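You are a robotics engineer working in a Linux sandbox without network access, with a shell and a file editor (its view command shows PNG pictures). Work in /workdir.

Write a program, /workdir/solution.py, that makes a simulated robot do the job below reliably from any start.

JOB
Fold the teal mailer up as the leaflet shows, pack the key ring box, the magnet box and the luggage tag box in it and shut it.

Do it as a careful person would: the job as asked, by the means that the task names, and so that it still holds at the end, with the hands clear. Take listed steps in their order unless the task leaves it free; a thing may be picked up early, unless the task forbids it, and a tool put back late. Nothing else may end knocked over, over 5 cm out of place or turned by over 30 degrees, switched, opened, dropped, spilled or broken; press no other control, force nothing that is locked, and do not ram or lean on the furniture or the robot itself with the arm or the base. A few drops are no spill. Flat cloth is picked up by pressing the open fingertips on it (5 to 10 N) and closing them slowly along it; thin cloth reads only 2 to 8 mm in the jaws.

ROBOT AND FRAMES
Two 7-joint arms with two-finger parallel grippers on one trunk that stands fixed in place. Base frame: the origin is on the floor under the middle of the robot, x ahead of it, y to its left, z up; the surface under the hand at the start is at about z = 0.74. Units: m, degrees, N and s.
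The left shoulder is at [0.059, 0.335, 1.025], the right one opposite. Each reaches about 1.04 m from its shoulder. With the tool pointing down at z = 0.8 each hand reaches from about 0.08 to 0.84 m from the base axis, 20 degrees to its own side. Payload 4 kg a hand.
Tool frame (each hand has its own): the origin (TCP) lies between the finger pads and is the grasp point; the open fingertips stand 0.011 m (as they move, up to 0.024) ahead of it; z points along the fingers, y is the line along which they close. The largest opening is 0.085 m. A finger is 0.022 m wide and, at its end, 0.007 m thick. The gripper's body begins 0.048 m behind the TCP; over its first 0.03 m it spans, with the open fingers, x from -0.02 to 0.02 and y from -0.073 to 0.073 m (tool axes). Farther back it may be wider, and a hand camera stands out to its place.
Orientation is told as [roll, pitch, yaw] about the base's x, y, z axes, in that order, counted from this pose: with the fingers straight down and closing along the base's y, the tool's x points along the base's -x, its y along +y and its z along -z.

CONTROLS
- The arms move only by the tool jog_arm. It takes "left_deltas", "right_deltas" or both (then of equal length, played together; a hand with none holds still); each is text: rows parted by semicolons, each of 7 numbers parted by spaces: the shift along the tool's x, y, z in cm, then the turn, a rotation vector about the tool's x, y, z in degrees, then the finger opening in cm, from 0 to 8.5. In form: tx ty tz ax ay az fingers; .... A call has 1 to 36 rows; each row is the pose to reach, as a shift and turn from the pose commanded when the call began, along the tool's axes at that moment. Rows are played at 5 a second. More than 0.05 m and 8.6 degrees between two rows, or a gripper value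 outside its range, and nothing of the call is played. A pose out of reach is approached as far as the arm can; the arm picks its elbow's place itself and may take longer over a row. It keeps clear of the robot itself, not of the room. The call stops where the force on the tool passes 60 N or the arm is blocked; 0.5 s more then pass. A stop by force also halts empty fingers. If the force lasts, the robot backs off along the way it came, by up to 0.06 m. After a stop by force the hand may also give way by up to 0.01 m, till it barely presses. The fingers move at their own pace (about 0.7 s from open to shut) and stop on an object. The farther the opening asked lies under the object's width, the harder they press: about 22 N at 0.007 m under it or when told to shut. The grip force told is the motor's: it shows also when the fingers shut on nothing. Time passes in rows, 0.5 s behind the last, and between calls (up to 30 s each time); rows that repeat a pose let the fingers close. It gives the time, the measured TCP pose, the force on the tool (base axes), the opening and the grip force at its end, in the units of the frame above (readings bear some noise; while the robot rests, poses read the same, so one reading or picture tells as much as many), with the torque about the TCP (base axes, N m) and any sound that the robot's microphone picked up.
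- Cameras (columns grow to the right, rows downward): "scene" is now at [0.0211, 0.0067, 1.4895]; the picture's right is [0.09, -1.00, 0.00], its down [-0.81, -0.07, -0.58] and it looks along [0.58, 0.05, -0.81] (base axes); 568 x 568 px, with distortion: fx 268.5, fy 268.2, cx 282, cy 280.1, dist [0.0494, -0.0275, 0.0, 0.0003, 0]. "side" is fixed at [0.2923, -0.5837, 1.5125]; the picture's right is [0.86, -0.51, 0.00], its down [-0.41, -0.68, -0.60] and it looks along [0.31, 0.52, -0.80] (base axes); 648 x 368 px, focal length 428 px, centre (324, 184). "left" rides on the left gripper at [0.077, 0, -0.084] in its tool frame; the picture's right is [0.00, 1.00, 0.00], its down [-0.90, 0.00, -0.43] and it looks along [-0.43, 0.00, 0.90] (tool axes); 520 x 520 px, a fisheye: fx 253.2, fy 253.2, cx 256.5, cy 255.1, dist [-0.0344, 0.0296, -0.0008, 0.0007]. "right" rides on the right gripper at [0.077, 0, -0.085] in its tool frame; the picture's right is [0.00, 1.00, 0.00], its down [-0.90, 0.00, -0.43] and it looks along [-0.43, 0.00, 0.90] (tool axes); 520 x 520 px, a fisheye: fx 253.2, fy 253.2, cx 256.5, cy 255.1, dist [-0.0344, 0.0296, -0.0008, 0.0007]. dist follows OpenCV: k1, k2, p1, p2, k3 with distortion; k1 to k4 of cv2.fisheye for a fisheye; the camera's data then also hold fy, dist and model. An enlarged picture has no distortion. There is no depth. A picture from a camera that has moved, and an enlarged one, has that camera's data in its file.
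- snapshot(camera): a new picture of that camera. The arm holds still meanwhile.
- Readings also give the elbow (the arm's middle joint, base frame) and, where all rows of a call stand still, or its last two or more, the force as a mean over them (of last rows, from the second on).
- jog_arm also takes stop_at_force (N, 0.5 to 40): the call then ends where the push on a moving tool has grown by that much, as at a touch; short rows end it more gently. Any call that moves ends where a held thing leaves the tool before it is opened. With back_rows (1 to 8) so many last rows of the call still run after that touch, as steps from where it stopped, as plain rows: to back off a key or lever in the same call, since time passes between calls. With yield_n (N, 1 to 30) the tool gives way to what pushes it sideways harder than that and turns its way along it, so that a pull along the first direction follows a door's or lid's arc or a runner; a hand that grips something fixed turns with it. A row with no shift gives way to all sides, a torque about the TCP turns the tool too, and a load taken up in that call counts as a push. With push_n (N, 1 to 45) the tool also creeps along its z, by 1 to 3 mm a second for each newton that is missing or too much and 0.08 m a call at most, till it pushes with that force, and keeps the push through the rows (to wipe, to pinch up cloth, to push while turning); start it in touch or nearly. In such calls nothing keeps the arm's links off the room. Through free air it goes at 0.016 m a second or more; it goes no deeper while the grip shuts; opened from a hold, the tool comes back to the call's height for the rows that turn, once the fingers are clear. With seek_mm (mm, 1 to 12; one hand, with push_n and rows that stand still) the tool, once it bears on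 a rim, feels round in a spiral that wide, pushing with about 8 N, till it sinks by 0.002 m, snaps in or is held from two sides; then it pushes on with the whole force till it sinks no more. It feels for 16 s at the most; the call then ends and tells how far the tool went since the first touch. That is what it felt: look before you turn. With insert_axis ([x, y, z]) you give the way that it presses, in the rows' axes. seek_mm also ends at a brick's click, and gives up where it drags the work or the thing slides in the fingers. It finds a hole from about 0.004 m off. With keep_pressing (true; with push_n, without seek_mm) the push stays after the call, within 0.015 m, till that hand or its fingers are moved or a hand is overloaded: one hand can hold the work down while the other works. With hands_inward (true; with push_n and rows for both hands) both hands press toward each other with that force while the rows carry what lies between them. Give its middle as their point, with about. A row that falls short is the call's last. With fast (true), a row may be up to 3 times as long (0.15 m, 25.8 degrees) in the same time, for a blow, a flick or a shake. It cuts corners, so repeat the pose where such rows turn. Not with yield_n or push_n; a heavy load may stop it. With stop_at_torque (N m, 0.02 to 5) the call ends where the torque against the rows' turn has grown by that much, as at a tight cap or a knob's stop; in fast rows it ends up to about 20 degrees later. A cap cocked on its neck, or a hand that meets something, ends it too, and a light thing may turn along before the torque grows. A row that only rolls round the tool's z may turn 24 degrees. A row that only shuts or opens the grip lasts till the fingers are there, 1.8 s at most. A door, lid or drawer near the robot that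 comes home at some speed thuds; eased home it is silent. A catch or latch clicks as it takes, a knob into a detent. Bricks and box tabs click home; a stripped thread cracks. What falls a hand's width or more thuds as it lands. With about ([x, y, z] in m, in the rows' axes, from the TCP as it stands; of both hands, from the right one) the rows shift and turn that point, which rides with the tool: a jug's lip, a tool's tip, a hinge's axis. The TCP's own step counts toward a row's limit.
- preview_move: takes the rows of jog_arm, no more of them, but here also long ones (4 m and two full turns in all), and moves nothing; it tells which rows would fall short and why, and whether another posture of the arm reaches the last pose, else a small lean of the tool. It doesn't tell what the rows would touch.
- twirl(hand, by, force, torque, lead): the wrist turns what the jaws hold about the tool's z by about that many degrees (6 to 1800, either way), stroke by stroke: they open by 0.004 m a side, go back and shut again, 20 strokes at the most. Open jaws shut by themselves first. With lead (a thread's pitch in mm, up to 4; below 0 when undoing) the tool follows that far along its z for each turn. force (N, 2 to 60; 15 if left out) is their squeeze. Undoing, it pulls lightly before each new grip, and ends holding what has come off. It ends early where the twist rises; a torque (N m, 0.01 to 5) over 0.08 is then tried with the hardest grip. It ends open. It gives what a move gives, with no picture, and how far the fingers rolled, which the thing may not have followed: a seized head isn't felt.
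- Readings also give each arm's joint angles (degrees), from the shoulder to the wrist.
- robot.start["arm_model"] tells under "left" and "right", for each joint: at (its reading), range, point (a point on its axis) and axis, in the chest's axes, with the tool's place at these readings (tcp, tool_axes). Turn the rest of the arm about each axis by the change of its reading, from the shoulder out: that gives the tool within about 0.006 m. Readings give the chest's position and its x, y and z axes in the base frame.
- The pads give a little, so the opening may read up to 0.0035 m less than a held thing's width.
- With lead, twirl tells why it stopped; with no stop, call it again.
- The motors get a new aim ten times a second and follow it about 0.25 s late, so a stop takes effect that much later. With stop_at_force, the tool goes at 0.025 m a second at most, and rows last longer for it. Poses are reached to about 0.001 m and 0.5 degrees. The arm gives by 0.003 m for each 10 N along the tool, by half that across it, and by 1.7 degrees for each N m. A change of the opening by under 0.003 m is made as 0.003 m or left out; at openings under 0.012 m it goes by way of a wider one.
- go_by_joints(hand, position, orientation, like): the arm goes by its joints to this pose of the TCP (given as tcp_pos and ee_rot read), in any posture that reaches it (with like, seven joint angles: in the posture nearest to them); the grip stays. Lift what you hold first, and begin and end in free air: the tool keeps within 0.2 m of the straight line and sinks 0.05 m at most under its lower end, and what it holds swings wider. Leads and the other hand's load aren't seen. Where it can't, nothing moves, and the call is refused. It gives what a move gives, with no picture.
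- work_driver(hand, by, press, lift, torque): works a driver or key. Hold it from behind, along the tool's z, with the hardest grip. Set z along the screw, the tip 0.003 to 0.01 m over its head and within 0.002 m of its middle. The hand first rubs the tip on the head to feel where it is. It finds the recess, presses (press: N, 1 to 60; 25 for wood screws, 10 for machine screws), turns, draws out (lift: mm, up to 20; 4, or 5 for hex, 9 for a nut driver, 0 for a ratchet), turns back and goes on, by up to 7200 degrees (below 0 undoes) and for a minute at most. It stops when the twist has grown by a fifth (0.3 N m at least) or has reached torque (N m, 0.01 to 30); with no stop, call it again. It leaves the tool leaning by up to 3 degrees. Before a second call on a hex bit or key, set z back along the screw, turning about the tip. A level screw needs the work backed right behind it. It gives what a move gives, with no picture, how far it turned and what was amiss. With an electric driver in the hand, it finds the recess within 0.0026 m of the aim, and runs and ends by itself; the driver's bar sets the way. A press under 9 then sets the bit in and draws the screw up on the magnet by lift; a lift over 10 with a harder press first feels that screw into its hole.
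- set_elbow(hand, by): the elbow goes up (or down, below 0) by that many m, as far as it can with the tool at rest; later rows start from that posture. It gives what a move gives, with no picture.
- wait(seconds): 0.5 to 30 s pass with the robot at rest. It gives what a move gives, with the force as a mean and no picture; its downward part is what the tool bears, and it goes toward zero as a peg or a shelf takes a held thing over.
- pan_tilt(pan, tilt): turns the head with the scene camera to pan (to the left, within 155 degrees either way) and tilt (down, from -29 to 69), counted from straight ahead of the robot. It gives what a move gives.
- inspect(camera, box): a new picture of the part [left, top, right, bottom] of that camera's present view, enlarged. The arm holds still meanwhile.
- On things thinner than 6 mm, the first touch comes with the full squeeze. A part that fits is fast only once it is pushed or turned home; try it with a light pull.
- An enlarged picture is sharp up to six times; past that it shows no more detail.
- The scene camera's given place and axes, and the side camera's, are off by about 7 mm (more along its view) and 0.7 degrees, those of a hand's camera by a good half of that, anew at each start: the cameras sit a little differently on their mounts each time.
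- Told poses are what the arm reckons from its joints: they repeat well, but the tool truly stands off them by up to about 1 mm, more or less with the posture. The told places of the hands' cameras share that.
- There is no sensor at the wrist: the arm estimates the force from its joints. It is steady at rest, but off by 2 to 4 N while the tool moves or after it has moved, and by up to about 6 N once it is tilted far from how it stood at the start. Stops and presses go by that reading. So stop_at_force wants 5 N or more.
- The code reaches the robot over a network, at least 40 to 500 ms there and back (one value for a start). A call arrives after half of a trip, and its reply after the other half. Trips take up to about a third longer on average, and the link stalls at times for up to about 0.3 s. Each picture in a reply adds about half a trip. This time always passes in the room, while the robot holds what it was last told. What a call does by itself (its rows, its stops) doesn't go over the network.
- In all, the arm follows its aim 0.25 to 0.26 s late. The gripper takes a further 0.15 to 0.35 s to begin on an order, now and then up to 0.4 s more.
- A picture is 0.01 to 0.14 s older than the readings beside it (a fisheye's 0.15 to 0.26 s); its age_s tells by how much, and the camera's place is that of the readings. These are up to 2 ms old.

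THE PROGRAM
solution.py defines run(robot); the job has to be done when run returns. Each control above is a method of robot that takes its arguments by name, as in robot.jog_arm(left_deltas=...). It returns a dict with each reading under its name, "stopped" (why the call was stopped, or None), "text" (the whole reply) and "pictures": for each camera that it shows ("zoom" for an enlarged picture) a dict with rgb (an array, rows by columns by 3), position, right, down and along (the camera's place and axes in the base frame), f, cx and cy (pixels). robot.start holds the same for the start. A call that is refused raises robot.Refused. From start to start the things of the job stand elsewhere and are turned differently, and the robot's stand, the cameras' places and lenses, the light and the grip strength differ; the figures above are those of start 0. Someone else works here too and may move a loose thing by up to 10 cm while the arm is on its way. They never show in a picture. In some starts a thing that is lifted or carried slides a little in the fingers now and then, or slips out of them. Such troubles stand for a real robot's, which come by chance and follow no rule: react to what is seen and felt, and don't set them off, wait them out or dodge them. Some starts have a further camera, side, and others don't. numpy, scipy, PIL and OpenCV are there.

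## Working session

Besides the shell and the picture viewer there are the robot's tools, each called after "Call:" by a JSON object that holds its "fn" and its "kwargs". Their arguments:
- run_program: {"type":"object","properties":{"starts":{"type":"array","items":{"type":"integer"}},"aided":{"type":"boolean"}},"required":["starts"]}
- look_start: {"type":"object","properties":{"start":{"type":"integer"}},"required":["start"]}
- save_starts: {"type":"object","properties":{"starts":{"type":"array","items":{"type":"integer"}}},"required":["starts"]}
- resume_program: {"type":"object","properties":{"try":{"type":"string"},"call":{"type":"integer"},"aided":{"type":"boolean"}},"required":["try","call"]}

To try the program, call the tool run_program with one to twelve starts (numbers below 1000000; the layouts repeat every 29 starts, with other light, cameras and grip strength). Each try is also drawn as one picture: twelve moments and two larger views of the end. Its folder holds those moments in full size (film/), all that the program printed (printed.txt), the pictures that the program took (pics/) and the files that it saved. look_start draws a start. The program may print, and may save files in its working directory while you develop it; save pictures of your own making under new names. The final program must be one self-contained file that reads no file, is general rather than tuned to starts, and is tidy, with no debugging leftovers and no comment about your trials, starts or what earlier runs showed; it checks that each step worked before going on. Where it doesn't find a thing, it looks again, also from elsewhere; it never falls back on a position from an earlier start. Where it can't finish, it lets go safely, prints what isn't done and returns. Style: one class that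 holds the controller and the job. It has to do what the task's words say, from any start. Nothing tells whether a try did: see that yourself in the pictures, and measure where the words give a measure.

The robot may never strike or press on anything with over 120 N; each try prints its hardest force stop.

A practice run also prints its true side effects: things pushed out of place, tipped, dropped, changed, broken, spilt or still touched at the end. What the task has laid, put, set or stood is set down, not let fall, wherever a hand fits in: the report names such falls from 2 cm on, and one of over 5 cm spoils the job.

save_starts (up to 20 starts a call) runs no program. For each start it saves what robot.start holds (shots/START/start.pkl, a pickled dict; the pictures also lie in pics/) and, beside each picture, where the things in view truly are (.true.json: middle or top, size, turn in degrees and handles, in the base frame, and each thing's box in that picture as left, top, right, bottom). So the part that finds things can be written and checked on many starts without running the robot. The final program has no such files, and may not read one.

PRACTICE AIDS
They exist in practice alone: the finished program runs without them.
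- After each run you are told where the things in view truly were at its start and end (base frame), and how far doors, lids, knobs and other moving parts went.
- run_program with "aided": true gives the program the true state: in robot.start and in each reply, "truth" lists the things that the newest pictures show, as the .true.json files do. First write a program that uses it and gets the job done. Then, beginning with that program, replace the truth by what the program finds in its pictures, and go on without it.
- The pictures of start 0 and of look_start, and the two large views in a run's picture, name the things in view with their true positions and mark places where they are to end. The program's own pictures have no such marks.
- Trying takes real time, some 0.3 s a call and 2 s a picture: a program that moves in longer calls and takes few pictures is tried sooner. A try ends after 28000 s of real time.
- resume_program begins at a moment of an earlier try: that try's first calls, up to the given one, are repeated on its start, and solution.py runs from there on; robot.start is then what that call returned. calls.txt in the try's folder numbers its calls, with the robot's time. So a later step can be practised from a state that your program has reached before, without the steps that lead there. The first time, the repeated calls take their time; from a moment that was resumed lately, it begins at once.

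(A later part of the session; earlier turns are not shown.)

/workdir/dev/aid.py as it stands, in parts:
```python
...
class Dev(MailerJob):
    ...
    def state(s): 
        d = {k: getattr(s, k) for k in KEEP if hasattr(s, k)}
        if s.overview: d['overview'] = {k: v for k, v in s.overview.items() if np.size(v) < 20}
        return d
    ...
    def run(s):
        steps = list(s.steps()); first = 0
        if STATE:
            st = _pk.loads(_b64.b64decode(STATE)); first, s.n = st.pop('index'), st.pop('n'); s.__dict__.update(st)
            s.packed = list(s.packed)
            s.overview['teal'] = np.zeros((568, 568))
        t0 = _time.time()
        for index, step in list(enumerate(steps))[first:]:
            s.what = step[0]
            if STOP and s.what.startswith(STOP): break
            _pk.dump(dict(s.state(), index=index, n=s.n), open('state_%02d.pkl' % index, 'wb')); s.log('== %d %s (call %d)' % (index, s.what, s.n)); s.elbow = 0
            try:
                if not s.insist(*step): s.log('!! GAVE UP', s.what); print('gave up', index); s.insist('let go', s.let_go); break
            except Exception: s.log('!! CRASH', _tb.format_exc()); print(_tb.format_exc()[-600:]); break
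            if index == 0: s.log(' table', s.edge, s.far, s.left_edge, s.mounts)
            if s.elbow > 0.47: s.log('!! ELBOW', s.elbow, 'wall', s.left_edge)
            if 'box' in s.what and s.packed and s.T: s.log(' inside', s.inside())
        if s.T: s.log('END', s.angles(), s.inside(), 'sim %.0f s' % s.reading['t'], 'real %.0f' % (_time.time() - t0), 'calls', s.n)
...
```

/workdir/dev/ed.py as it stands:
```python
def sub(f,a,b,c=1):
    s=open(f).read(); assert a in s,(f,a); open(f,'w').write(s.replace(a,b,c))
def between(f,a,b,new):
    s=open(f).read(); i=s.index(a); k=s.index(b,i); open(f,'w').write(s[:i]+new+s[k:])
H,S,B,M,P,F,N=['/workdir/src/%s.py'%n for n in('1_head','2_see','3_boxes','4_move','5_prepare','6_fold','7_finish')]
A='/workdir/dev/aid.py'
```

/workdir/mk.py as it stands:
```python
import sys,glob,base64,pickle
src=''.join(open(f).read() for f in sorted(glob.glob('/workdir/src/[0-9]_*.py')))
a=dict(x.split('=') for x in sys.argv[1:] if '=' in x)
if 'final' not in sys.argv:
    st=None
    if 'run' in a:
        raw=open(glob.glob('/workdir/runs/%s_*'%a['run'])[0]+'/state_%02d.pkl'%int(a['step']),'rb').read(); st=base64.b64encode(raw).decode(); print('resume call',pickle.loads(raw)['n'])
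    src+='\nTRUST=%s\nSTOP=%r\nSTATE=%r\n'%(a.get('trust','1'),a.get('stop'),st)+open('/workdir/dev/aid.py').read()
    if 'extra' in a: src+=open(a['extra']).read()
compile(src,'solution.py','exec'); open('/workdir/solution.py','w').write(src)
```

Call:
{"fn": "resume_program", "kwargs": {"try": "043_start2", "call": 478, "aided": true}}

```text
start 2: the program ran to its end; ended at 1005 s after 11 calls; force stops 0; side effects: gift keyring is still touched; picture: runs/044_start2/film.png
truly, at the start (base frame, m): teal mailer middle [0.644, -0.041, 0.741], turned 87.0 degrees; key ring box middle [0.423, 0.403, 0.748], turned 22.0 degrees; teal mailer inside top [0.64, -0.041, 0.743], turned 87.0 degrees; magnet box middle [0.487, -0.322, 0.748], turned -30.0 degrees; luggage tag box middle [0.708, 0.412, 0.748], turned -140.0 degrees; teal mailer left lid wing middle [0.474, -0.143, 0.741], turned to 0.0 degrees (shut 90.0, open 0.0); teal mailer left back ear middle [0.557, -0.155, 0.741], turned to 0.0 degrees (shut 90.0, open 0.0); teal mailer left wall top middle [0.636, -0.206, 0.741], turned to -0.0 degrees (shut 90.0, open 0.0); teal mailer left outer wall middle [0.637, -0.171, 0.741], turned to -0.0 degrees (shut 90.0, open 0.0); teal mailer left inner wall middle [0.634, -0.24, 0.741], turned to -0.0 degrees (shut 90.0, open 0.0); teal mailer lid middle [0.479, -0.034, 0.741], turned to -0.0 degrees (shut 90.0, open 0.0); teal mailer back wall middle [0.56, -0.037, 0.741], turned to -0.0 degrees (shut 90.0, open 0.0); teal mailer tuck flap middle [0.402, -0.03, 0.741], turned to -0.0 degrees (shut 90.0, open 0.0); teal mailer left front ear middle [0.719, -0.162, 0.741], turned to -0.0 degrees (shut 90.0, open 0.0); teal mailer right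 lid wing middle [0.484, 0.076, 0.741], turned to 0.0 degrees (shut 90.0, open 0.0); teal mailer right back ear middle [0.568, 0.08, 0.741], turned to 0.0 degrees (shut 90.0, open 0.0)
truly, at the end (base frame, m): teal mailer middle [0.486, -0.049, 0.741], turned -87.0 degrees; key ring box middle [0.456, 0.158, 0.778], turned -87.0 degrees; teal mailer inside top [0.49, -0.049, 0.743], turned -87.0 degrees; magnet box middle [0.487, -0.416, 0.748], turned 0.0 degrees; luggage tag box middle [0.715, 0.406, 0.748], turned -180.0 degrees; teal mailer left outer wall middle [0.481, 0.049, 0.773], turned to 89.6 degrees (shut 90.0, open 0.0); teal mailer left front ear middle [0.452, 0.044, 0.772], turned to 89.4 degrees (shut 90.0, open 0.0); teal mailer left wall top middle [0.481, 0.046, 0.805], turned to 84.5 degrees (shut 90.0, open 0.0); teal mailer left inner wall middle [0.481, 0.042, 0.775], turned to 94.8 degrees (shut 90.0, open 0.0); teal mailer left back ear middle [0.51, 0.047, 0.772], turned to 89.4 degrees (shut 90.0, open 0.0); teal mailer left lid wing middle [0.534, 0.063, 0.854], turned to -0.9 degrees (shut 90.0, open 0.0); teal mailer front wall middle [0.434, -0.052, 0.773], turned to 89.2 degrees (shut 90.0, open 0.0); teal mailer back wall middle [0.538, -0.047, 0.773], turned to 89.2 degrees (shut 90.0, open 0.0); teal mailer lid middle [0.539, -0.047, 0.854], turned to 0.1 degrees (shut 90.0, open 0.0); teal mailer tuck flap middle [0.539, -0.047, 0.932], turned to 1.1 degrees (shut 90.0, open 0.0); teal mailer right inner wall middle [0.49, -0.14, 0.775], turned to 95.4 degrees (shut 90.0, open 0.0)
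truly, parts that move: teal mailer left lid wing turns from 90 (shut) to 0 (open) degrees: 0 at the start, -0.9 to 0.2 on the way, -0.9 at the end; teal mailer left back ear turns from 90 (shut) to 0 (open) degrees: 0 at the start, -48.3 to 151.1 on the way, 89.4 at the end; teal mailer left wall top turns from 90 (shut) to 0 (open) degrees: -0 at the start, -0.5 to 91.4 on the way, 84.5 at the end; teal mailer left outer wall turns from 90 (shut) to 0 (open) degrees: -0 at the start, -0.9 to 90 on the way, 89.6 at the end; teal mailer left inner wall turns from 90 (shut) to 0 (open) degrees: -0 at the start, -0.2 to 108.6 on the way, 94.8 at the end; teal mailer lid turns from 90 (shut) to 0 (open) degrees: -0 at the start, -0.2 to 8.9 on the way, 0.1 at the end; teal mailer back wall turns from 90 (shut) to 0 (open) degrees: -0 at the start, -0 to 153.5 on the way, 89.2 at the end; teal mailer tuck flap turns from 90 (shut) to 0 (open) degrees: -0 at the start, -0 to 2.4 on the way, 1.1 at the end
, T=s.T, step=getattr(s, 'what', ''), scans=getattr(s, 'scans', None),
    ~~~~~~~~^^^^^^^^^^^^^^^^^^^^^^^^^^^^^^^^^^^^^^^^^^^^^^^^^^^^^^^^^^^^^^^^^^^^^^^^^^^^^^^^^^^^^^^^^^^^^^^^^^^^^^^^^^^^^^^^^^^^^^^^^^^^^^^^^^^^^^^^^^^^^^^^^^^^^^^^^^^^^^^^^^^^^^^^^^
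                  reading={k: v for k, v in s.reading.items() if k.startswith(HANDS)}), open('view_%04d.pkl' % s.n, 'wb'))
                  ^^^^^^^^^^^^^^^^^^^^^^^^^^^^^^^^^^^^^^^^^^^^^^^^^^^^^^^^^^^^^^^^^^^^^^^^^^^^^^^^^^^^^^^^^^^^^^^^^^^^^^^^
_pickle.PicklingError: Can't pickle <class '<run_path>.Grip'>: import of module '<run_path>' failed
```

```bash
cd /workdir && PYTHONPATH=dev python3 - <<'E'
from ed import *
sub(A,"        if s.overview: d['overview']","        d['carrying'] = None\n        if s.overview: d['overview']")
sub(A,"print(_tb.format_exc()[-600:])","print(_tb.format_exc().strip().split('\\n')[-1][:200])")
E
python3 mk.py run=043 step=21
```

```text
resume call 478
```

Call:
{"fn": "resume_program", "kwargs": {"try": "043_start2", "call": 478, "aided": true}}

```text
start 2: the program ran to its end; ended at 1270 s after 125 calls; force stops 0; side effects: none; picture: runs/045_start2/film.png
truly, at the start (base frame, m): teal mailer middle [0.644, -0.041, 0.741], turned 87.0 degrees; key ring box middle [0.423, 0.403, 0.748], turned 22.0 degrees; teal mailer inside top [0.64, -0.041, 0.743], turned 87.0 degrees; magnet box middle [0.487, -0.322, 0.748], turned -30.0 degrees; luggage tag box middle [0.708, 0.412, 0.748], turned -140.0 degrees; teal mailer left lid wing middle [0.474, -0.143, 0.741], turned to 0.0 degrees (shut 90.0, open 0.0); teal mailer left back ear middle [0.557, -0.155, 0.741], turned to 0.0 degrees (shut 90.0, open 0.0); teal mailer left wall top middle [0.636, -0.206, 0.741], turned to -0.0 degrees (shut 90.0, open 0.0); teal mailer left outer wall middle [0.637, -0.171, 0.741], turned to -0.0 degrees (shut 90.0, open 0.0); teal mailer left inner wall middle [0.634, -0.24, 0.741], turned to -0.0 degrees (shut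 90.0, open 0.0); teal mailer lid middle [0.479, -0.034, 0.741], turned to -0.0 degrees (shut 90.0, open 0.0); teal mailer back wall middle [0.56, -0.037, 0.741], turned to -0.0 degrees (shut 90.0, open 0.0); teal mailer tuck flap middle [0.402, -0.03, 0.741], turned to -0.0 degrees (shut 90.0, open 0.0); teal mailer left front ear middle [0.719, -0.162, 0.741], turned to -0.0 degrees (shut 90.0, open 0.0); teal mailer right lid wing middle [0.484, 0.076, 0.741], turned to 0.0 degrees (shut 90.0, open 0.0); teal mailer right back ear middle [0.568, 0.08, 0.741], turned to 0.0 degrees (shut 90.0, open 0.0)
truly, at the end (base frame, m): teal mailer middle [0.492, -0.051, 0.741], turned -87.0 degrees; key ring box middle [0.495, -0.051, 0.751], turned -86.0 degrees; teal mailer inside top [0.496, -0.05, 0.743], turned -87.0 degrees; magnet box middle [0.496, -0.051, 0.767], turned 94.0 degrees; luggage tag box middle [0.497, -0.052, 0.783], turned 94.0 degrees; teal mailer right wall top middle [0.498, -0.146, 0.805], turned to 83.9 degrees (shut 90.0, open 0.0); teal mailer right outer wall middle [0.498, -0.149, 0.773], turned to 89.6 degrees (shut 90.0, open 0.0); teal mailer right lid wing middle [0.499, -0.138, 0.779], turned to 89.1 degrees (shut 90.0, open 0.0); teal mailer right inner wall middle [0.497, -0.142, 0.775], turned to 95.4 degrees (shut 90.0, open 0.0); teal mailer lid middle [0.492, -0.051, 0.802], turned to 91.3 degrees (shut 90.0, open 0.0); teal mailer left wall top middle [0.486, 0.044, 0.805], turned to 84.6 degrees (shut 90.0, open 0.0); teal mailer front wall middle [0.44, -0.054, 0.773], turned to 89.2 degrees (shut 90.0, open 0.0); teal mailer tuck flap middle [0.443, -0.054, 0.772], turned to 88.3 degrees (shut 90.0, open 0.0); teal mailer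 left front ear middle [0.457, 0.042, 0.772], turned to 89.5 degrees (shut 90.0, open 0.0); teal mailer left outer wall middle [0.486, 0.048, 0.773], turned to 89.6 degrees (shut 90.0, open 0.0); teal mailer left inner wall middle [0.487, 0.041, 0.774], turned to 94.7 degrees (shut 90.0, open 0.0)
truly, parts that move: teal mailer left lid wing turns from 90 (shut) to 0 (open) degrees: 0 at the start, -0.9 to 154.8 on the way, 91.1 at the end; teal mailer left back ear turns from 90 (shut) to 0 (open) degrees: 0 at the start, 0 to 89.4 on the way, 89.4 at the end; teal mailer left wall top turns from 90 (shut) to 0 (open) degrees: -0 at the start, -0 to 84.6 on the way, 84.6 at the end; teal mailer left outer wall turns from 90 (shut) to 0 (open) degrees: -0 at the start, -0 to 90.4 on the way, 89.6 at the end; teal mailer left inner wall turns from 90 (shut) to 0 (open) degrees: -0 at the start, -0 to 94.8 on the way, 94.7 at the end; teal mailer lid turns from 90 (shut) to 0 (open) degrees: -0 at the start, -39 to 91.5 on the way, 91.3 at the end; teal mailer back wall turns from 90 (shut) to 0 (open) degrees: -0 at the start, -0 to 91.2 on the way, 91.2 at the end; teal mailer tuck flap turns from 90 (shut) to 0 (open) degrees: -0 at the start, -0 to 133.1 on the way, 88.3 at the end
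```

```bash
cd /workdir && grep -v "^   " runs/045_start2/log.txt | cut -c1-150; awk '/== 26/,0' runs/045_start2/log.txt | cut -c1-130 | sed 's/ q \[[^]]*\]//' | grep "^   "
```

```text
== 21 pack the key ring box (call 478)
 look 479 x1 [486. -49. -87.] err [ 1.7 -1.3  0.3] q 0.89 {} tilt 0 | fw=89 liw=95 low=90 lwt=84 riw=95 row=90 rwt=84
 box 480 krb scene [423. 403.  22.] z 0.748 tilt 0 err [-1.1 -2.4  1.2] m 0.88
 box 483 krb left [423. 403.  22.] z 0.748 tilt 0 err [ 0.  -0.8  0.6] m 0.88
 look 489 x1 [486. -49. -87.] err [ 1.7 -1.2  0.3] q 0.88 {} tilt 0 | bw=89 fw=89 lbe=89 liw=95 low=90 lwt=84 riw=95 row=90 rwt=84
 note in hand key ring box [ 1.4  2.4 -1. ] 0.7770704030990601 1.2757867978039594
 box 498 krb left [489. -50. -87.] z 0.751 tilt 0 err [-0.4 -2.   0.4] m 0.81
 note corners -23.25401951713223 26.93555571821015 -39.259942792970136 40.85840464965416
 inside {'krb': [1, 3, 11, 0, 0], 'mb': [367, -18, 8, 87, 0], 'ltb': [-443, 252, 8, 87, 0]}
== 22 pack the magnet box (call 501)
 look 502 x1 [486. -49. -87.] err [ 1.8 -1.2  0.3] q 0.92 {} tilt 0 | bw=89 fw=89 lbe=89 liw=95 low=90 lwt=84 rbe=89 riw=95 row=90 rwt=84
 box 503 mb scene [ 487. -416.    0.] z 0.748 tilt 0 err [ 4.6  0.1 -1. ] m 0.93
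 box 506 mb right [ 487. -416.    0.] z 0.748 tilt 0 err [-1.9  1.7 -0.5] m 0.95
 look 512 x1 [486. -49. -87.] err [ 1.8 -1.2  0.3] q 0.94 {} tilt 0 | bw=89 fw=89 lbe=89 liw=95 low=90 lwt=84 rbe=89 riw=95 row=90 rwt=84
 note in hand magnet box [ 2.1  1.6 -1.1] 0.8951571583747864 2.5893975255601633
 box 521 mb right [489. -50.  93.] z 0.767 tilt 0 err [ 2.2 -0.9  0.4] m 0.95
 note corners -26.783545481893544 28.422537779728103 -36.678354660002796 43.463187355843026
 inside {'krb': [1, 3, 11, 0, 0], 'mb': [1, 3, 27, 0, 0], 'ltb': [-443, 252, 8, 87, 0]}
== 23 pack the luggage tag box (call 524)
 look 525 x1 [486. -49. -87.] err [ 1.8 -1.3  0.3] q 0.92 {} tilt 0 | bw=89 fw=89 lbe=89 liw=95 low=90 lwt=84 rbe=89 riw=95 row=90 rwt=84
 box 526 ltb scene [ 715.  406. -180.] z 0.748 tilt 0 err [-2.7  0.6  1.2] m 0.92
 box 529 ltb left [ 715.  406. -180.] z 0.748 tilt 0 err [ 0.4 -1.1  0.1] m 0.97
 look 535 x1 [486. -49. -87.] err [ 1.9 -1.2  0.3] q 0.93 {} tilt 0 | bw=89 fw=89 lbe=89 liw=95 low=90 lwt=84 rbe=89 riw=95 row=90 rwt=84
 note in hand luggage tag box [ 1.3 -0.  -0.4] 0.9081438183784485 6.912657415450377
 box 544 ltb left [491. -51.  93.] z 0.783 tilt 0 err [ 0.3 -1.4  0.7] m 0.96
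 note corners -23.96381414377965 28.682608660942282 -38.92956075852176 45.46906426201751
 inside {'krb': [1, 3, 11, 0, 0], 'mb': [1, 3, 27, 0, 0], 'ltb': [2, 5, 43, 0, 0]}
== 24 fold the right wing in (call 547)
 look 548 x1 [486. -49. -87.] err [ 1.9 -1.2  0.3] q 0.94 {} tilt 0 | bw=89 fw=89 lbe=89 liw=95 low=90 lwt=84 rbe=89 riw=95 row=90 rwt=84
 look 549 x1 [486. -49. -87.] err [ 1.9 -1.4  0.1] q 0.93 {'l': (0, 0), 'rw': (-3, -1)} tilt 0 | bw=89 fw=89 lbe=89 liw=95 low=90 lwt=84 rbe=89 riw=95
 look 560 x1 [490. -50. -87.] err [ 1.4 -0.5  0.3] q 0.93 {'rw': (89, 89)} tilt 0 | bw=90 fw=89 lbe=89 liw=95 low=90 lwt=84 rbe=89 riw=95 row=90 rwt=8
== 25 fold the left wing in (call 560)
 look 561 x1 [490. -50. -87.] err [ 1.4 -0.6  0.3] q 0.92 {} tilt 0 | bw=90 fw=89 lbe=89 liw=95 low=90 lwt=84 rbe=89 riw=95 row=90 rwt=84 rw=89
 look 562 x1 [490. -50. -87.] err [-0.6 -0.9  0.3] q 0.96 {'l': (0, 0), 'lw': (-2, -1)} tilt 0 | bw=90 fw=89 lbe=89 liw=95 low=90 lwt=84 rbe=89 riw=95
 look 573 x1 [491.  -50.  -86.9] err [-0.1 -1.1  0.4] q 0.90 {'lw': (93, 91)} tilt 0 | bw=90 fw=89 lbe=89 lfe=89 liw=95 low=90 lwt=84 lw=91 rbe=89 riw
== 26 fold the flap (call 573)
 look 574 x1 [491.  -50.  -86.9] err [ 0.2 -1.2  0.1] q 0.95 {} tilt 0 | bw=90 fw=89 lbe=89 lfe=89 liw=95 low=90 lwt=84 lw=91 rbe=89 riw=95 row=90 rwt
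 look 577 x1 [491.  -50.  -86.9] err [ 1.  -1.3 -0.1] q 0.96 {} tilt 0 | bw=90 fw=89 lbe=89 lfe=89 liw=95 low=90 lwt=84 lw=91 rbe=89 riw=95 row=90 rwt
 look 581 x1 [491.  -50.  -86.9] err [ 1.8 -1.5  0.4] q 0.91 {'l': (-1, -1), 'f': (3, 1)} tilt 0 | bw=90 fw=90 lbe=89 lfe=90 liw=95 low=90 lwt=84 lw=9
 look 589 x1 [492.  -50.  -86.4] err [-0.1 -2.   0.3] q 0.92 {'l': (-13, -15), 'f': (76, 78)} tilt 0 | bw=90 f=78 fw=90 lbe=89 lfe=90 liw=95 low=90 lw
== 27 shut the lid (call 589)
 look 603 x1 [492.  -51.  -86.7] err [-0.7 -0.8  0.5] q 0.96 {'l': (92, 91)} tilt 0 | bw=91 f=88 fw=89 lbe=89 lfe=90 liw=95 low=90 lwt=85 lw=91 l=91 r
END bw=91 f=88 fw=89 lbe=89 lfe=90 liw=95 low=90 lwt=85 lw=91 l=91 rbe=89 riw=95 row=90 rwt=84 rw=89 {'krb': [0, 3, 11, 1, 0], 'mb': [0, 4, 27, 1, 0],
   575 jog left tip [-170.    -0.5  150. ] F [ 0.   1.  -0.1] w 60.4  
   576 jog left tip [-131.5    0.2  117.2] F [0.2 1.5 1.5] w 60.4  
   578 jog left tip [-103.6   -0.3   72.4] F [-0.5  1.5  0.1] w 60.4  
   579 jog left tip [-103.7    0.2   62.4] F [0.7 1.4 2.1] w 60.8 stopped in row 9 (left hand): th
   580 jog left tip [-103.4    0.7   61.2] F [-2.1  2.6 25.2] w 61.2  
   582 jog right tip [ 18.9  51.4 184.9] F [-1.4 -0.3  2.6] w 44.8  
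   583 jog right tip [ 19.1  51.6 184.8] F [-1.9  0.5  2.2] w 3.0  
   584 jog right tip [ 18.3 102.6 138.3] F [-2.8  1.1  8.5] w 2.7  
   586 jog right tip [ 18.   58.2 169.5] F [0.1 1.1 5. ] w 2.7  
   587 jog right tip [198.9 -20.4 260.6] F [-2.7  0.5  1.5] w 44.8  
   588 go_ right tip [ 279.7 -160.5  318.1] F [-1.6 -0.3  0.5] w 44.8  
   590 jog right tip [ 25.3  50.  229. ] F [-1.4 -1.   0.9] w 44.8  
   591 jog right tip [ 26.2   7.7 137.4] F [-0.7 -0.2  5.5] w 45.2  
   592 jog right tip [ 26.4 -22.7  78.8] F [ 1.3 -0.9  3.8] w 46.4  
   593 jog right tip [ 27.3 -29.7  85.8] F [-0.1 -1.9  1.7] w 45.2 stopped in row 3 (right hand): 
   594 jog right tip [ 24.5 -52.3  74. ] F [0.3 0.8 3.5] w 45.2  
   595 jog right tip [ 24.7 -51.1  62.4] F [-2.6 -1.9  3.6] w 45.2 stopped in row 9 (right hand): 
   596 jog right tip [ 24.5 -47.9  60.8] F [ 0.1 -2.7 11.6] w 46.7  
   597 jog right tip [ 24.  -49.1 232. ] F [-1.8  0.5  2.7] w 44.8  
   598 go_ right tip [ 278.  -161.6  317.4] F [-0.6  0.7  2.2] w 44.8  
   599 jog left tip [-103.4    1.4  122.9] F [1.4 0.3 0.2] w 59.3 stopped in row 3 (left hand): th
   600 jog left tip [-103.6    2.4  244.7] F [-0.2  0.7  1.2] w 59.3  
   601 go_ left tip [-401.  -115.3  321.2] F [-0.1  0.   0. ] w 59.3  
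```

View /workdir/runs/045_start2/film.png

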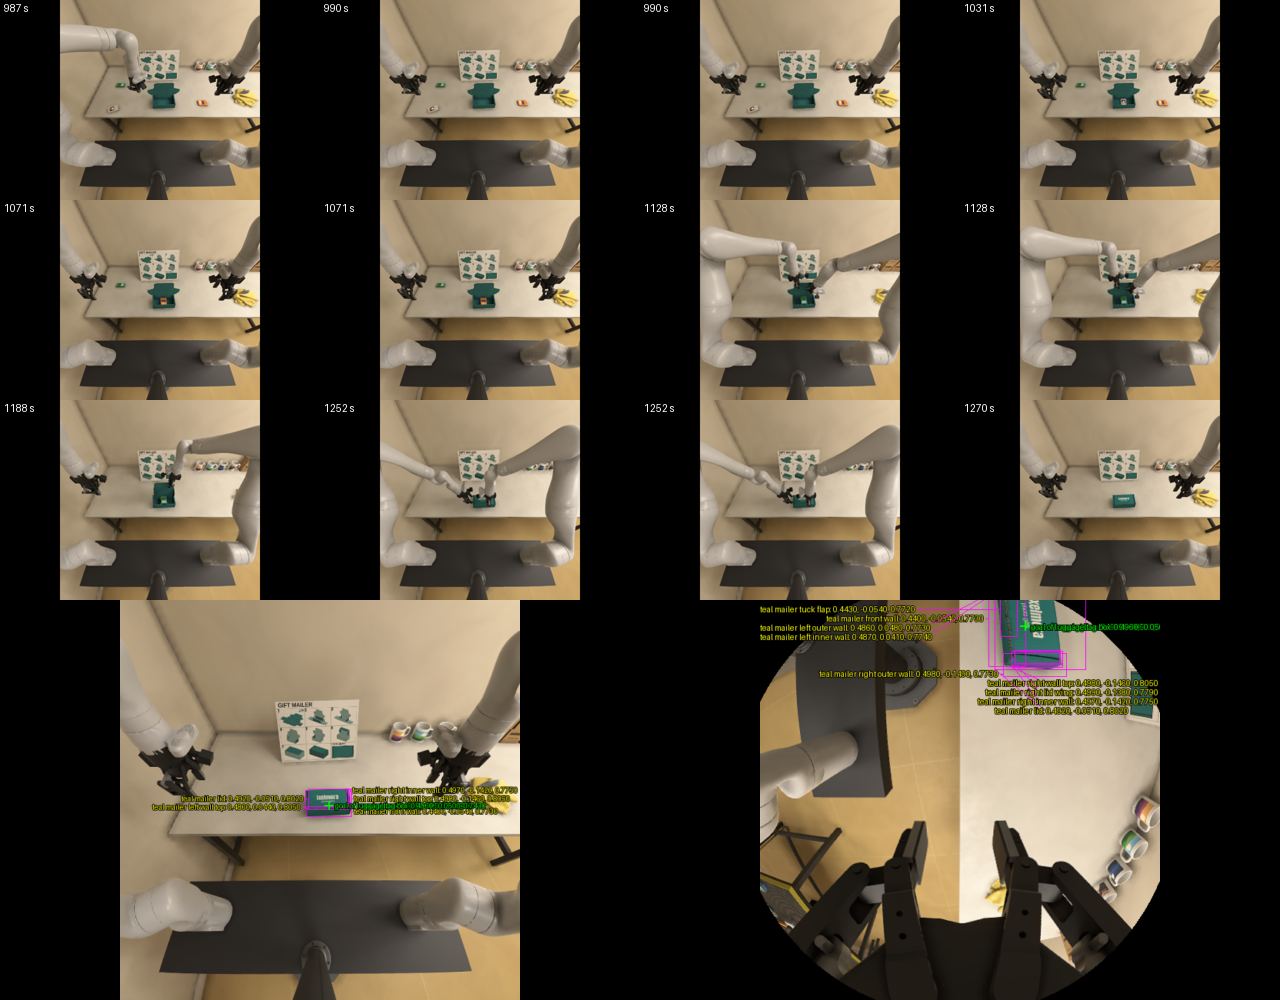

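```bash
cd /workdir && python3 mk.py trust=1
```

```text
(no output)
```

Call:
{"fn": "run_program", "kwargs": {"starts": [0,1,6,10], "aided": true}}

```text
start 0: the program ran to its end; ended at 807 s after 349 calls; force stops 0; side effects: gift mailer right side is still touched; picture: runs/046_start0/film.png
truly, at the start (base frame, m): teal mailer middle [0.482, 0.027, 0.741], turned -158.0 degrees; key ring box middle [0.447, 0.402, 0.748], turned 144.0 degrees; teal mailer inside top [0.484, 0.024, 0.743], turned -158.0 degrees; magnet box middle [0.364, -0.301, 0.748], turned -93.0 degrees; luggage tag box middle [0.432, 0.211, 0.748], turned 97.0 degrees; teal mailer lid middle [0.545, -0.125, 0.741], turned to -0.0 degrees (shut 90.0, open 0.0); teal mailer tuck flap middle [0.575, -0.197, 0.741], turned to -0.0 degrees (shut 90.0, open 0.0); teal mailer back wall middle [0.514, -0.05, 0.741], turned to -0.0 degrees (shut 90.0, open 0.0); teal mailer right lid wing middle [0.443, -0.167, 0.741], turned to 0.0 degrees (shut 90.0, open 0.0); teal mailer right back ear middle [0.405, -0.093, 0.741], turned to 0.0 degrees (shut 90.0, open 0.0); teal mailer left lid wing middle [0.647, -0.082, 0.741], turned to 0.0 degrees (shut 90.0, open 0.0); teal mailer left front ear middle [0.56, 0.148, 0.741], turned to -0.0 degrees (shut 90.0, open 0.0); teal mailer left back ear middle [0.622, -0.003, 0.741], turned to 0.0 degrees (shut 90.0, open 0.0); teal mailer front wall middle [0.451, 0.104, 0.741], turned to 0.0 degrees (shut 90.0, open 0.0); teal mailer right outer wall middle [0.362, -0.022, 0.741], turned to -0.0 degrees (shut 90.0, open 0.0); teal mailer left outer wall middle [0.603, 0.077, 0.741], turned to -0.0 degrees (shut 90.0, open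 0.0)
truly, at the end (base frame, m): teal mailer middle [0.237, -0.299, 0.768], turned -141.0 degrees; key ring box middle [0.447, 0.402, 0.748], turned 144.0 degrees; teal mailer inside top [0.239, -0.301, 0.765], turned -141.0 degrees; magnet box middle [0.443, -0.414, 0.748], turned -179.0 degrees; luggage tag box middle [0.367, 0.317, 0.748], turned 180.0 degrees; teal mailer left inner wall middle [0.394, -0.241, 0.854], turned to 0.7 degrees (shut 90.0, open 0.0); teal mailer left front ear middle [0.303, -0.262, 0.843], turned to 87.4 degrees (shut 90.0, open 0.0); teal mailer left wall top middle [0.365, -0.24, 0.836], turned to 0.5 degrees (shut 90.0, open 0.0); teal mailer left outer wall middle [0.335, -0.24, 0.817], turned to 37.2 degrees (shut 90.0, open 0.0); teal mailer front wall middle [0.22, -0.313, 0.829], turned to 79.4 degrees (shut 90.0, open 0.0); teal mailer left lid wing middle [0.405, -0.333, 0.789], turned to 0.9 degrees (shut 90.0, open 0.0); teal mailer left back ear middle [0.341, -0.275, 0.784], turned to 87.9 degrees (shut 90.0, open 0.0); teal mailer tuck flap middle [0.367, -0.461, 0.772], turned to 0.6 degrees (shut 90.0, open 0.0); teal mailer lid middle [0.325, -0.399, 0.753], turned to -0.2 degrees (shut 90.0, open 0.0); teal mailer back wall middle [0.281, -0.334, 0.733], turned to 77.3 degrees (shut 90.0, open 0.0); teal mailer right front ear middle [0.163, -0.377, 0.78], turned to 86.7 degrees (shut 90.0, open 0.0)
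truly, parts that move: teal mailer lid turns from 90 (shut) to 0 (open) degrees: -0 at the start, -0.2 to 8.7 on the way, -0.2 at the end; teal mailer tuck flap turns from 90 (shut) to 0 (open) degrees: -0 at the start, -0 to 2.4 on the way, 0.6 at the end; teal mailer back wall turns from 90 (shut) to 0 (open) degrees: -0 at the start, -0 to 151 on the way, 77.3 at the end; teal mailer right lid wing turns from 90 (shut) to 0 (open) degrees: 0 at the start, -1.3 to 0.1 on the way, -1.2 at the end; teal mailer right back ear turns from 90 (shut) to 0 (open) degrees: 0 at the start, -39.1 to 149.5 on the way, 86.4 at the end; teal mailer left lid wing turns from 90 (shut) to 0 (open) degrees: 0 at the start, -1.4 to 0.9 on the way, 0.9 at the end; teal mailer left front ear turns from 90 (shut) to 0 (open) degrees: -0 at the start, -3.7 to 150.1 on the way, 87.4 at the end; teal mailer left back ear turns from 90 (shut) to 0 (open) degrees: 0 at the start, -39.1 to 150 on the way, 87.9 at the end
While trying to set the magnet box aside: the magnet box is not in the jaws.
While trying to roll the right side wall in: the right tab did not click.
While trying to roll the right side wall in: the right hand fell short.
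While trying to roll the right side wall in: the right hand fell short.
While trying to roll the right side wall in: the right hand fell short.
gave up 19

start 1: the program ran to its end; ended at 846 s after 358 calls; force stops 0; side effects: gift mailer right side is still touched; picture: runs/046_start1/film.png
truly, at the start (base frame, m): teal mailer middle [0.402, 0.045, 0.741], turned -101.0 degrees; key ring box middle [0.577, 0.301, 0.748], turned 62.0 degrees; teal mailer inside top [0.406, 0.044, 0.743], turned -101.0 degrees; magnet box middle [0.615, -0.296, 0.748], turned 54.0 degrees; luggage tag box middle [0.392, 0.361, 0.748], turned 160.0 degrees; teal mailer right lid wing middle [0.543, -0.095, 0.741], turned to 0.0 degrees (shut 90.0, open 0.0); teal mailer left inner wall middle [0.441, 0.24, 0.741], turned to -0.0 degrees (shut 90.0, open 0.0); teal mailer left wall top middle [0.434, 0.207, 0.741], turned to -0.0 degrees (shut 90.0, open 0.0); teal mailer right back ear middle [0.46, -0.086, 0.741], turned to 0.0 degrees (shut 90.0, open 0.0); teal mailer left outer wall middle [0.427, 0.172, 0.741], turned to -0.0 degrees (shut 90.0, open 0.0); teal mailer lid middle [0.564, 0.013, 0.741], turned to -0.0 degrees (shut 90.0, open 0.0); teal mailer left back ear middle [0.505, 0.144, 0.741], turned to 0.0 degrees (shut 90.0, open 0.0); teal mailer back wall middle [0.484, 0.029, 0.741], turned to -0.0 degrees (shut 90.0, open 0.0); teal mailer tuck flap middle [0.64, -0.002, 0.741], turned to -0.0 degrees (shut 90.0, open 0.0); teal mailer left front ear middle [0.345, 0.176, 0.741], turned to -0.0 degrees (shut 90.0, open 0.0); teal mailer right outer wall middle [0.377, -0.083, 0.741], turned to -0.0 degrees (shut 90.0, open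 0.0)
truly, at the end (base frame, m): teal mailer middle [0.237, -0.308, 0.766], turned -139.0 degrees; key ring box middle [0.574, 0.318, 0.748], turned 0.0 degrees; magnet box middle [0.62, -0.416, 0.748], turned 0.0 degrees; luggage tag box middle [0.392, 0.361, 0.748], turned 160.0 degrees; teal mailer left inner wall middle [0.39, -0.248, 0.857], turned to 0.7 degrees (shut 90.0, open 0.0); teal mailer left front ear middle [0.3, -0.271, 0.843], turned to 88.8 degrees (shut 90.0, open 0.0); teal mailer left wall top middle [0.361, -0.247, 0.838], turned to 0.5 degrees (shut 90.0, open 0.0); teal mailer left outer wall middle [0.332, -0.248, 0.819], turned to 38.1 degrees (shut 90.0, open 0.0); teal mailer front wall middle [0.22, -0.325, 0.826], turned to 80.0 degrees (shut 90.0, open 0.0); teal mailer left lid wing middle [0.404, -0.336, 0.796], turned to 0.2 degrees (shut 90.0, open 0.0); teal mailer left back ear middle [0.339, -0.279, 0.787], turned to 85.4 degrees (shut 90.0, open 0.0); teal mailer tuck flap middle [0.369, -0.465, 0.778], turned to 0.8 degrees (shut 90.0, open 0.0); teal mailer lid middle [0.327, -0.404, 0.755], turned to -0.0 degrees (shut 90.0, open 0.0); teal mailer back wall middle [0.283, -0.34, 0.732], turned to 80.3 degrees (shut 90.0, open 0.0); teal mailer right front ear middle [0.167, -0.389, 0.773], turned to 86.7 degrees (shut 90.0, open 0.0); teal mailer right inner wall middle [0.192, -0.427, 0.755], turned to 70.6 degrees (shut 90.0, open 0.0)
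truly, parts that move: teal mailer right lid wing turns from 90 (shut) to 0 (open) degrees: 0 at the start, -0.3 to 0.3 on the way, -0.3 at the end; teal mailer left inner wall turns from 90 (shut) to 0 (open) degrees: -0 at the start, -0.1 to 6.6 on the way, 0.7 at the end; teal mailer left wall top turns from 90 (shut) to 0 (open) degrees: -0 at the start, -0.2 to 7.3 on the way, 0.5 at the end; teal mailer right back ear turns from 90 (shut) to 0 (open) degrees: 0 at the start, -44.6 to 147 on the way, 85.6 at the end; teal mailer left outer wall turns from 90 (shut) to 0 (open) degrees: -0 at the start, -0.8 to 83.6 on the way, 38.1 at the end; teal mailer lid turns from 90 (shut) to 0 (open) degrees: -0 at the start, -0.1 to 8.9 on the way, -0 at the end; teal mailer left back ear turns from 90 (shut) to 0 (open) degrees: 0 at the start, -44.6 to 147.6 on the way, 85.4 at the end; teal mailer back wall turns from 90 (shut) to 0 (open) degrees: -0 at the start, -0 to 152.5 on the way, 80.3 at the end
While trying to roll the right side wall in: the right tab did not click.
While trying to roll the right side wall in: the right hand fell short.
While trying to roll the right side wall in: the right hand fell short.
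While trying to roll the right side wall in: the right hand fell short.
gave up 19

start 6: the program ran to its end; ended at 1023 s after 446 calls; force stops 0; side effects: none; picture: runs/046_start6/film.png
truly, at the start (base frame, m): teal mailer middle [0.429, 0.141, 0.741], turned -45.0 degrees; key ring box middle [0.484, 0.471, 0.748], turned -88.0 degrees; teal mailer inside top [0.432, 0.144, 0.743], turned -45.0 degrees; magnet box middle [0.372, -0.151, 0.748], turned 33.0 degrees; luggage tag box middle [0.286, 0.432, 0.748], turned 11.0 degrees; teal mailer right front ear middle [0.454, 0.0, 0.741], turned to -0.0 degrees (shut 90.0, open 0.0); teal mailer front wall middle [0.37, 0.082, 0.741], turned to 0.0 degrees (shut 90.0, open 0.0); teal mailer right outer wall middle [0.521, 0.049, 0.741], turned to -0.0 degrees (shut 90.0, open 0.0); teal mailer right wall top middle [0.545, 0.024, 0.741], turned to -0.0 degrees (shut 90.0, open 0.0); teal mailer right inner wall middle [0.569, 0.0, 0.741], turned to -0.0 degrees (shut 90.0, open 0.0); teal mailer left front ear middle [0.288, 0.167, 0.741], turned to -0.0 degrees (shut 90.0, open 0.0); teal mailer right back ear middle [0.57, 0.115, 0.741], turned to 0.0 degrees (shut 90.0, open 0.0); teal mailer back wall middle [0.488, 0.2, 0.741], turned to -0.0 degrees (shut 90.0, open 0.0); teal mailer left outer wall middle [0.337, 0.233, 0.741], turned to -0.0 degrees (shut 90.0, open 0.0); teal mailer left lid wing middle [0.467, 0.335, 0.741], turned to 0.0 degrees (shut 90.0, open 0.0); teal mailer left wall top middle [0.312, 0.258, 0.741], turned to -0.0 degrees (shut 90.0, open 0.0)
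truly, at the end (base frame, m): teal mailer middle [0.467, -0.049, 0.741], turned -89.0 degrees; key ring box middle [0.467, -0.05, 0.751], turned -89.0 degrees; teal mailer inside top [0.471, -0.049, 0.743], turned -89.0 degrees; magnet box middle [0.472, -0.048, 0.767], turned 92.0 degrees; luggage tag box middle [0.468, -0.048, 0.783], turned -88.0 degrees; teal mailer right wall top middle [0.469, -0.145, 0.805], turned to 81.5 degrees (shut 90.0, open 0.0); teal mailer right front ear middle [0.44, -0.145, 0.772], turned to 89.5 degrees (shut 90.0, open 0.0); teal mailer right outer wall middle [0.469, -0.148, 0.773], turned to 89.6 degrees (shut 90.0, open 0.0); teal mailer right lid wing middle [0.471, -0.136, 0.779], turned to 90.8 degrees (shut 90.0, open 0.0); teal mailer right inner wall middle [0.469, -0.141, 0.775], turned to 97.8 degrees (shut 90.0, open 0.0); teal mailer right back ear middle [0.498, -0.144, 0.771], turned to 89.5 degrees (shut 90.0, open 0.0); teal mailer lid middle [0.468, -0.049, 0.802], turned to 91.3 degrees (shut 90.0, open 0.0); teal mailer left wall top middle [0.465, 0.046, 0.805], turned to 89.1 degrees (shut 90.0, open 0.0); teal mailer front wall middle [0.415, -0.05, 0.773], turned to 89.2 degrees (shut 90.0, open 0.0); teal mailer tuck flap middle [0.418, -0.05, 0.772], turned to 88.3 degrees (shut 90.0, open 0.0); teal mailer left front ear middle [0.436, 0.045, 0.772], turned to 89.6 degrees (shut 90.0, open 0.0)
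truly, parts that move: teal mailer right front ear turns from 90 (shut) to 0 (open) degrees: -0 at the start, -53 to 150.5 on the way, 89.5 at the end; teal mailer front wall turns from 90 (shut) to 0 (open) degrees: 0 at the start, 0 to 154.9 on the way, 89.2 at the end; teal mailer right outer wall turns from 90 (shut) to 0 (open) degrees: -0 at the start, -0 to 90.4 on the way, 89.6 at the end; teal mailer right wall top turns from 90 (shut) to 0 (open) degrees: -0 at the start, -0 to 82.6 on the way, 81.5 at the end; teal mailer right inner wall turns from 90 (shut) to 0 (open) degrees: -0 at the start, -0 to 110.1 on the way, 97.8 at the end; teal mailer left front ear turns from 90 (shut) to 0 (open) degrees: -0 at the start, -53 to 155.8 on the way, 89.6 at the end; teal mailer right back ear turns from 90 (shut) to 0 (open) degrees: 0 at the start, -54 to 147 on the way, 89.5 at the end; teal mailer back wall turns from 90 (shut) to 0 (open) degrees: -0 at the start, -0 to 155 on the way, 91.2 at the end

start 10: the program ran to its end; ended at 543 s after 236 calls; force stops 0; side effects: none; picture: runs/046_start10/film.png
truly, at the start (base frame, m): teal mailer middle [0.297, -0.045, 0.741], turned -99.0 degrees; key ring box middle [0.565, 0.152, 0.748], turned -99.0 degrees; teal mailer inside top [0.301, -0.046, 0.743], turned -99.0 degrees; magnet box middle [0.537, -0.365, 0.748], turned -167.0 degrees; luggage tag box middle [0.436, 0.388, 0.748], turned 78.0 degrees; teal mailer right lid wing middle [0.443, -0.178, 0.741], turned to 0.0 degrees (shut 90.0, open 0.0); teal mailer right back ear middle [0.36, -0.174, 0.741], turned to 0.0 degrees (shut 90.0, open 0.0); teal mailer lid middle [0.46, -0.07, 0.741], turned to -0.0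 degrees (shut 90.0, open 0.0); teal mailer back wall middle [0.379, -0.058, 0.741], turned to -0.0 degrees (shut 90.0, open 0.0); teal mailer tuck flap middle [0.537, -0.081, 0.741], turned to -0.0 degrees (shut 90.0, open 0.0); teal mailer right outer wall middle [0.278, -0.174, 0.741], turned to -0.0 degrees (shut 90.0, open 0.0); teal mailer left inner wall middle [0.327, 0.151, 0.741], turned to -0.0 degrees (shut 90.0, open 0.0); teal mailer right wall top middle [0.273, -0.208, 0.741], turned to -0.0 degrees (shut 90.0, open 0.0); teal mailer left wall top middle [0.322, 0.118, 0.741], turned to -0.0 degrees (shut 90.0, open 0.0); teal mailer left back ear middle [0.395, 0.059, 0.741], turned to 0.0 degrees (shut 90.0, open 0.0); teal mailer right inner wall middle [0.268, -0.242, 0.741], turned to -0.0 degrees (shut 90.0, open 0.0)
truly, at the end (base frame, m): teal mailer middle [0.449, -0.061, 0.741], turned -83.0 degrees; key ring box middle [0.568, 0.314, 0.748], turned -180.0 degrees; teal mailer inside top [0.453, -0.061, 0.743], turned -83.0 degrees; magnet box middle [0.539, -0.414, 0.748], turned -180.0 degrees; luggage tag box middle [0.436, 0.388, 0.748], turned 78.0 degrees; teal mailer front wall middle [0.394, -0.068, 0.773], turned to 83.8 degrees (shut 90.0, open 0.0); teal mailer back wall middle [0.499, -0.055, 0.773], turned to 92.0 degrees (shut 90.0, open 0.0); teal mailer left back ear middle [0.474, 0.058, 0.771], turned to 26.5 degrees (shut 90.0, open 0.0); teal mailer left lid wing middle [0.482, 0.054, 0.854], turned to 0.1 degrees (shut 90.0, open 0.0); teal mailer left wall top middle [0.428, 0.102, 0.742], turned to -0.3 degrees (shut 90.0, open 0.0); teal mailer left outer wall middle [0.432, 0.068, 0.742], turned to 0.0 degrees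 (shut 90.0, open 0.0); teal mailer right front ear middle [0.428, -0.16, 0.774], turned to 89.3 degrees (shut 90.0, open 0.0); teal mailer left inner wall middle [0.424, 0.136, 0.742], turned to 0.3 degrees (shut 90.0, open 0.0); teal mailer right back ear middle [0.488, -0.154, 0.771], turned to 86.1 degrees (shut 90.0, open 0.0); teal mailer lid middle [0.496, -0.055, 0.854], turned to 0.1 degrees (shut 90.0, open 0.0); teal mailer left front ear middle [0.372, 0.046, 0.771], turned to -20.5 degrees (shut 90.0, open 0.0)
truly, parts that move: teal mailer right lid wing turns from 90 (shut) to 0 (open) degrees: 0 at the start, 0 to 0.3 on the way, 0.2 at the end; teal mailer right back ear turns from 90 (shut) to 0 (open) degrees: 0 at the start, -49.6 to 146.4 on the way, 86.1 at the end; teal mailer lid turns from 90 (shut) to 0 (open) degrees: -0 at the start, -0.2 to 8.9 on the way, 0.1 at the end; teal mailer back wall turns from 90 (shut) to 0 (open) degrees: -0 at the start, -0 to 153.8 on the way, 92 at the end; teal mailer tuck flap turns from 90 (shut) to 0 (open) degrees: -0 at the start, -0 to 2.5 on the way, 1.1 at the end; teal mailer right outer wall turns from 90 (shut) to 0 (open) degrees: -0 at the start, -0 to 0.9 on the way, 0 at the end; teal mailer left inner wall turns from 90 (shut) to 0 (open) degrees: -0 at the start, -0 to 0.5 on the way, 0.3 at the end; teal mailer right wall top turns from 90 (shut) to 0 (open) degrees: -0 at the start, -0 to 0.1 on the way, 0 at the end
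While trying to fold the left back ear in: stopped in row 20 (left hand): the arm was blocked (upper arm on something outside); the commanded pose is now the measured one.
While trying to fold the left back ear in: stopped in row 2 (left hand): the arm was blocked (upper arm on something outside); the commanded pose is now the measured one.
While trying to fold the left back ear in: stopped in row 2 (left hand): the arm was blocked (upper arm on something outside); the commanded pose is now the measured one.
While trying to fold the left back ear in: stopped in row 2 (left hand): the arm was blocked (upper arm on something outside); the commanded pose is now the measured one.
gave up 15
While trying to let go: stopped in row 2 (left hand): the arm was blocked; the commanded pose is now the measured one.
While trying to let go: stopped in row 2 (left hand): the arm was blocked (upper arm on something outside); the commanded pose is now the measured one.
While trying to let go: stopped in row 2 (left hand): the arm was blocked (upper arm on something outside); the commanded pose is now the measured one.
While trying to let go: stopped in row 2 (left hand): the arm was blocked; the commanded pose is now the measured one.
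```

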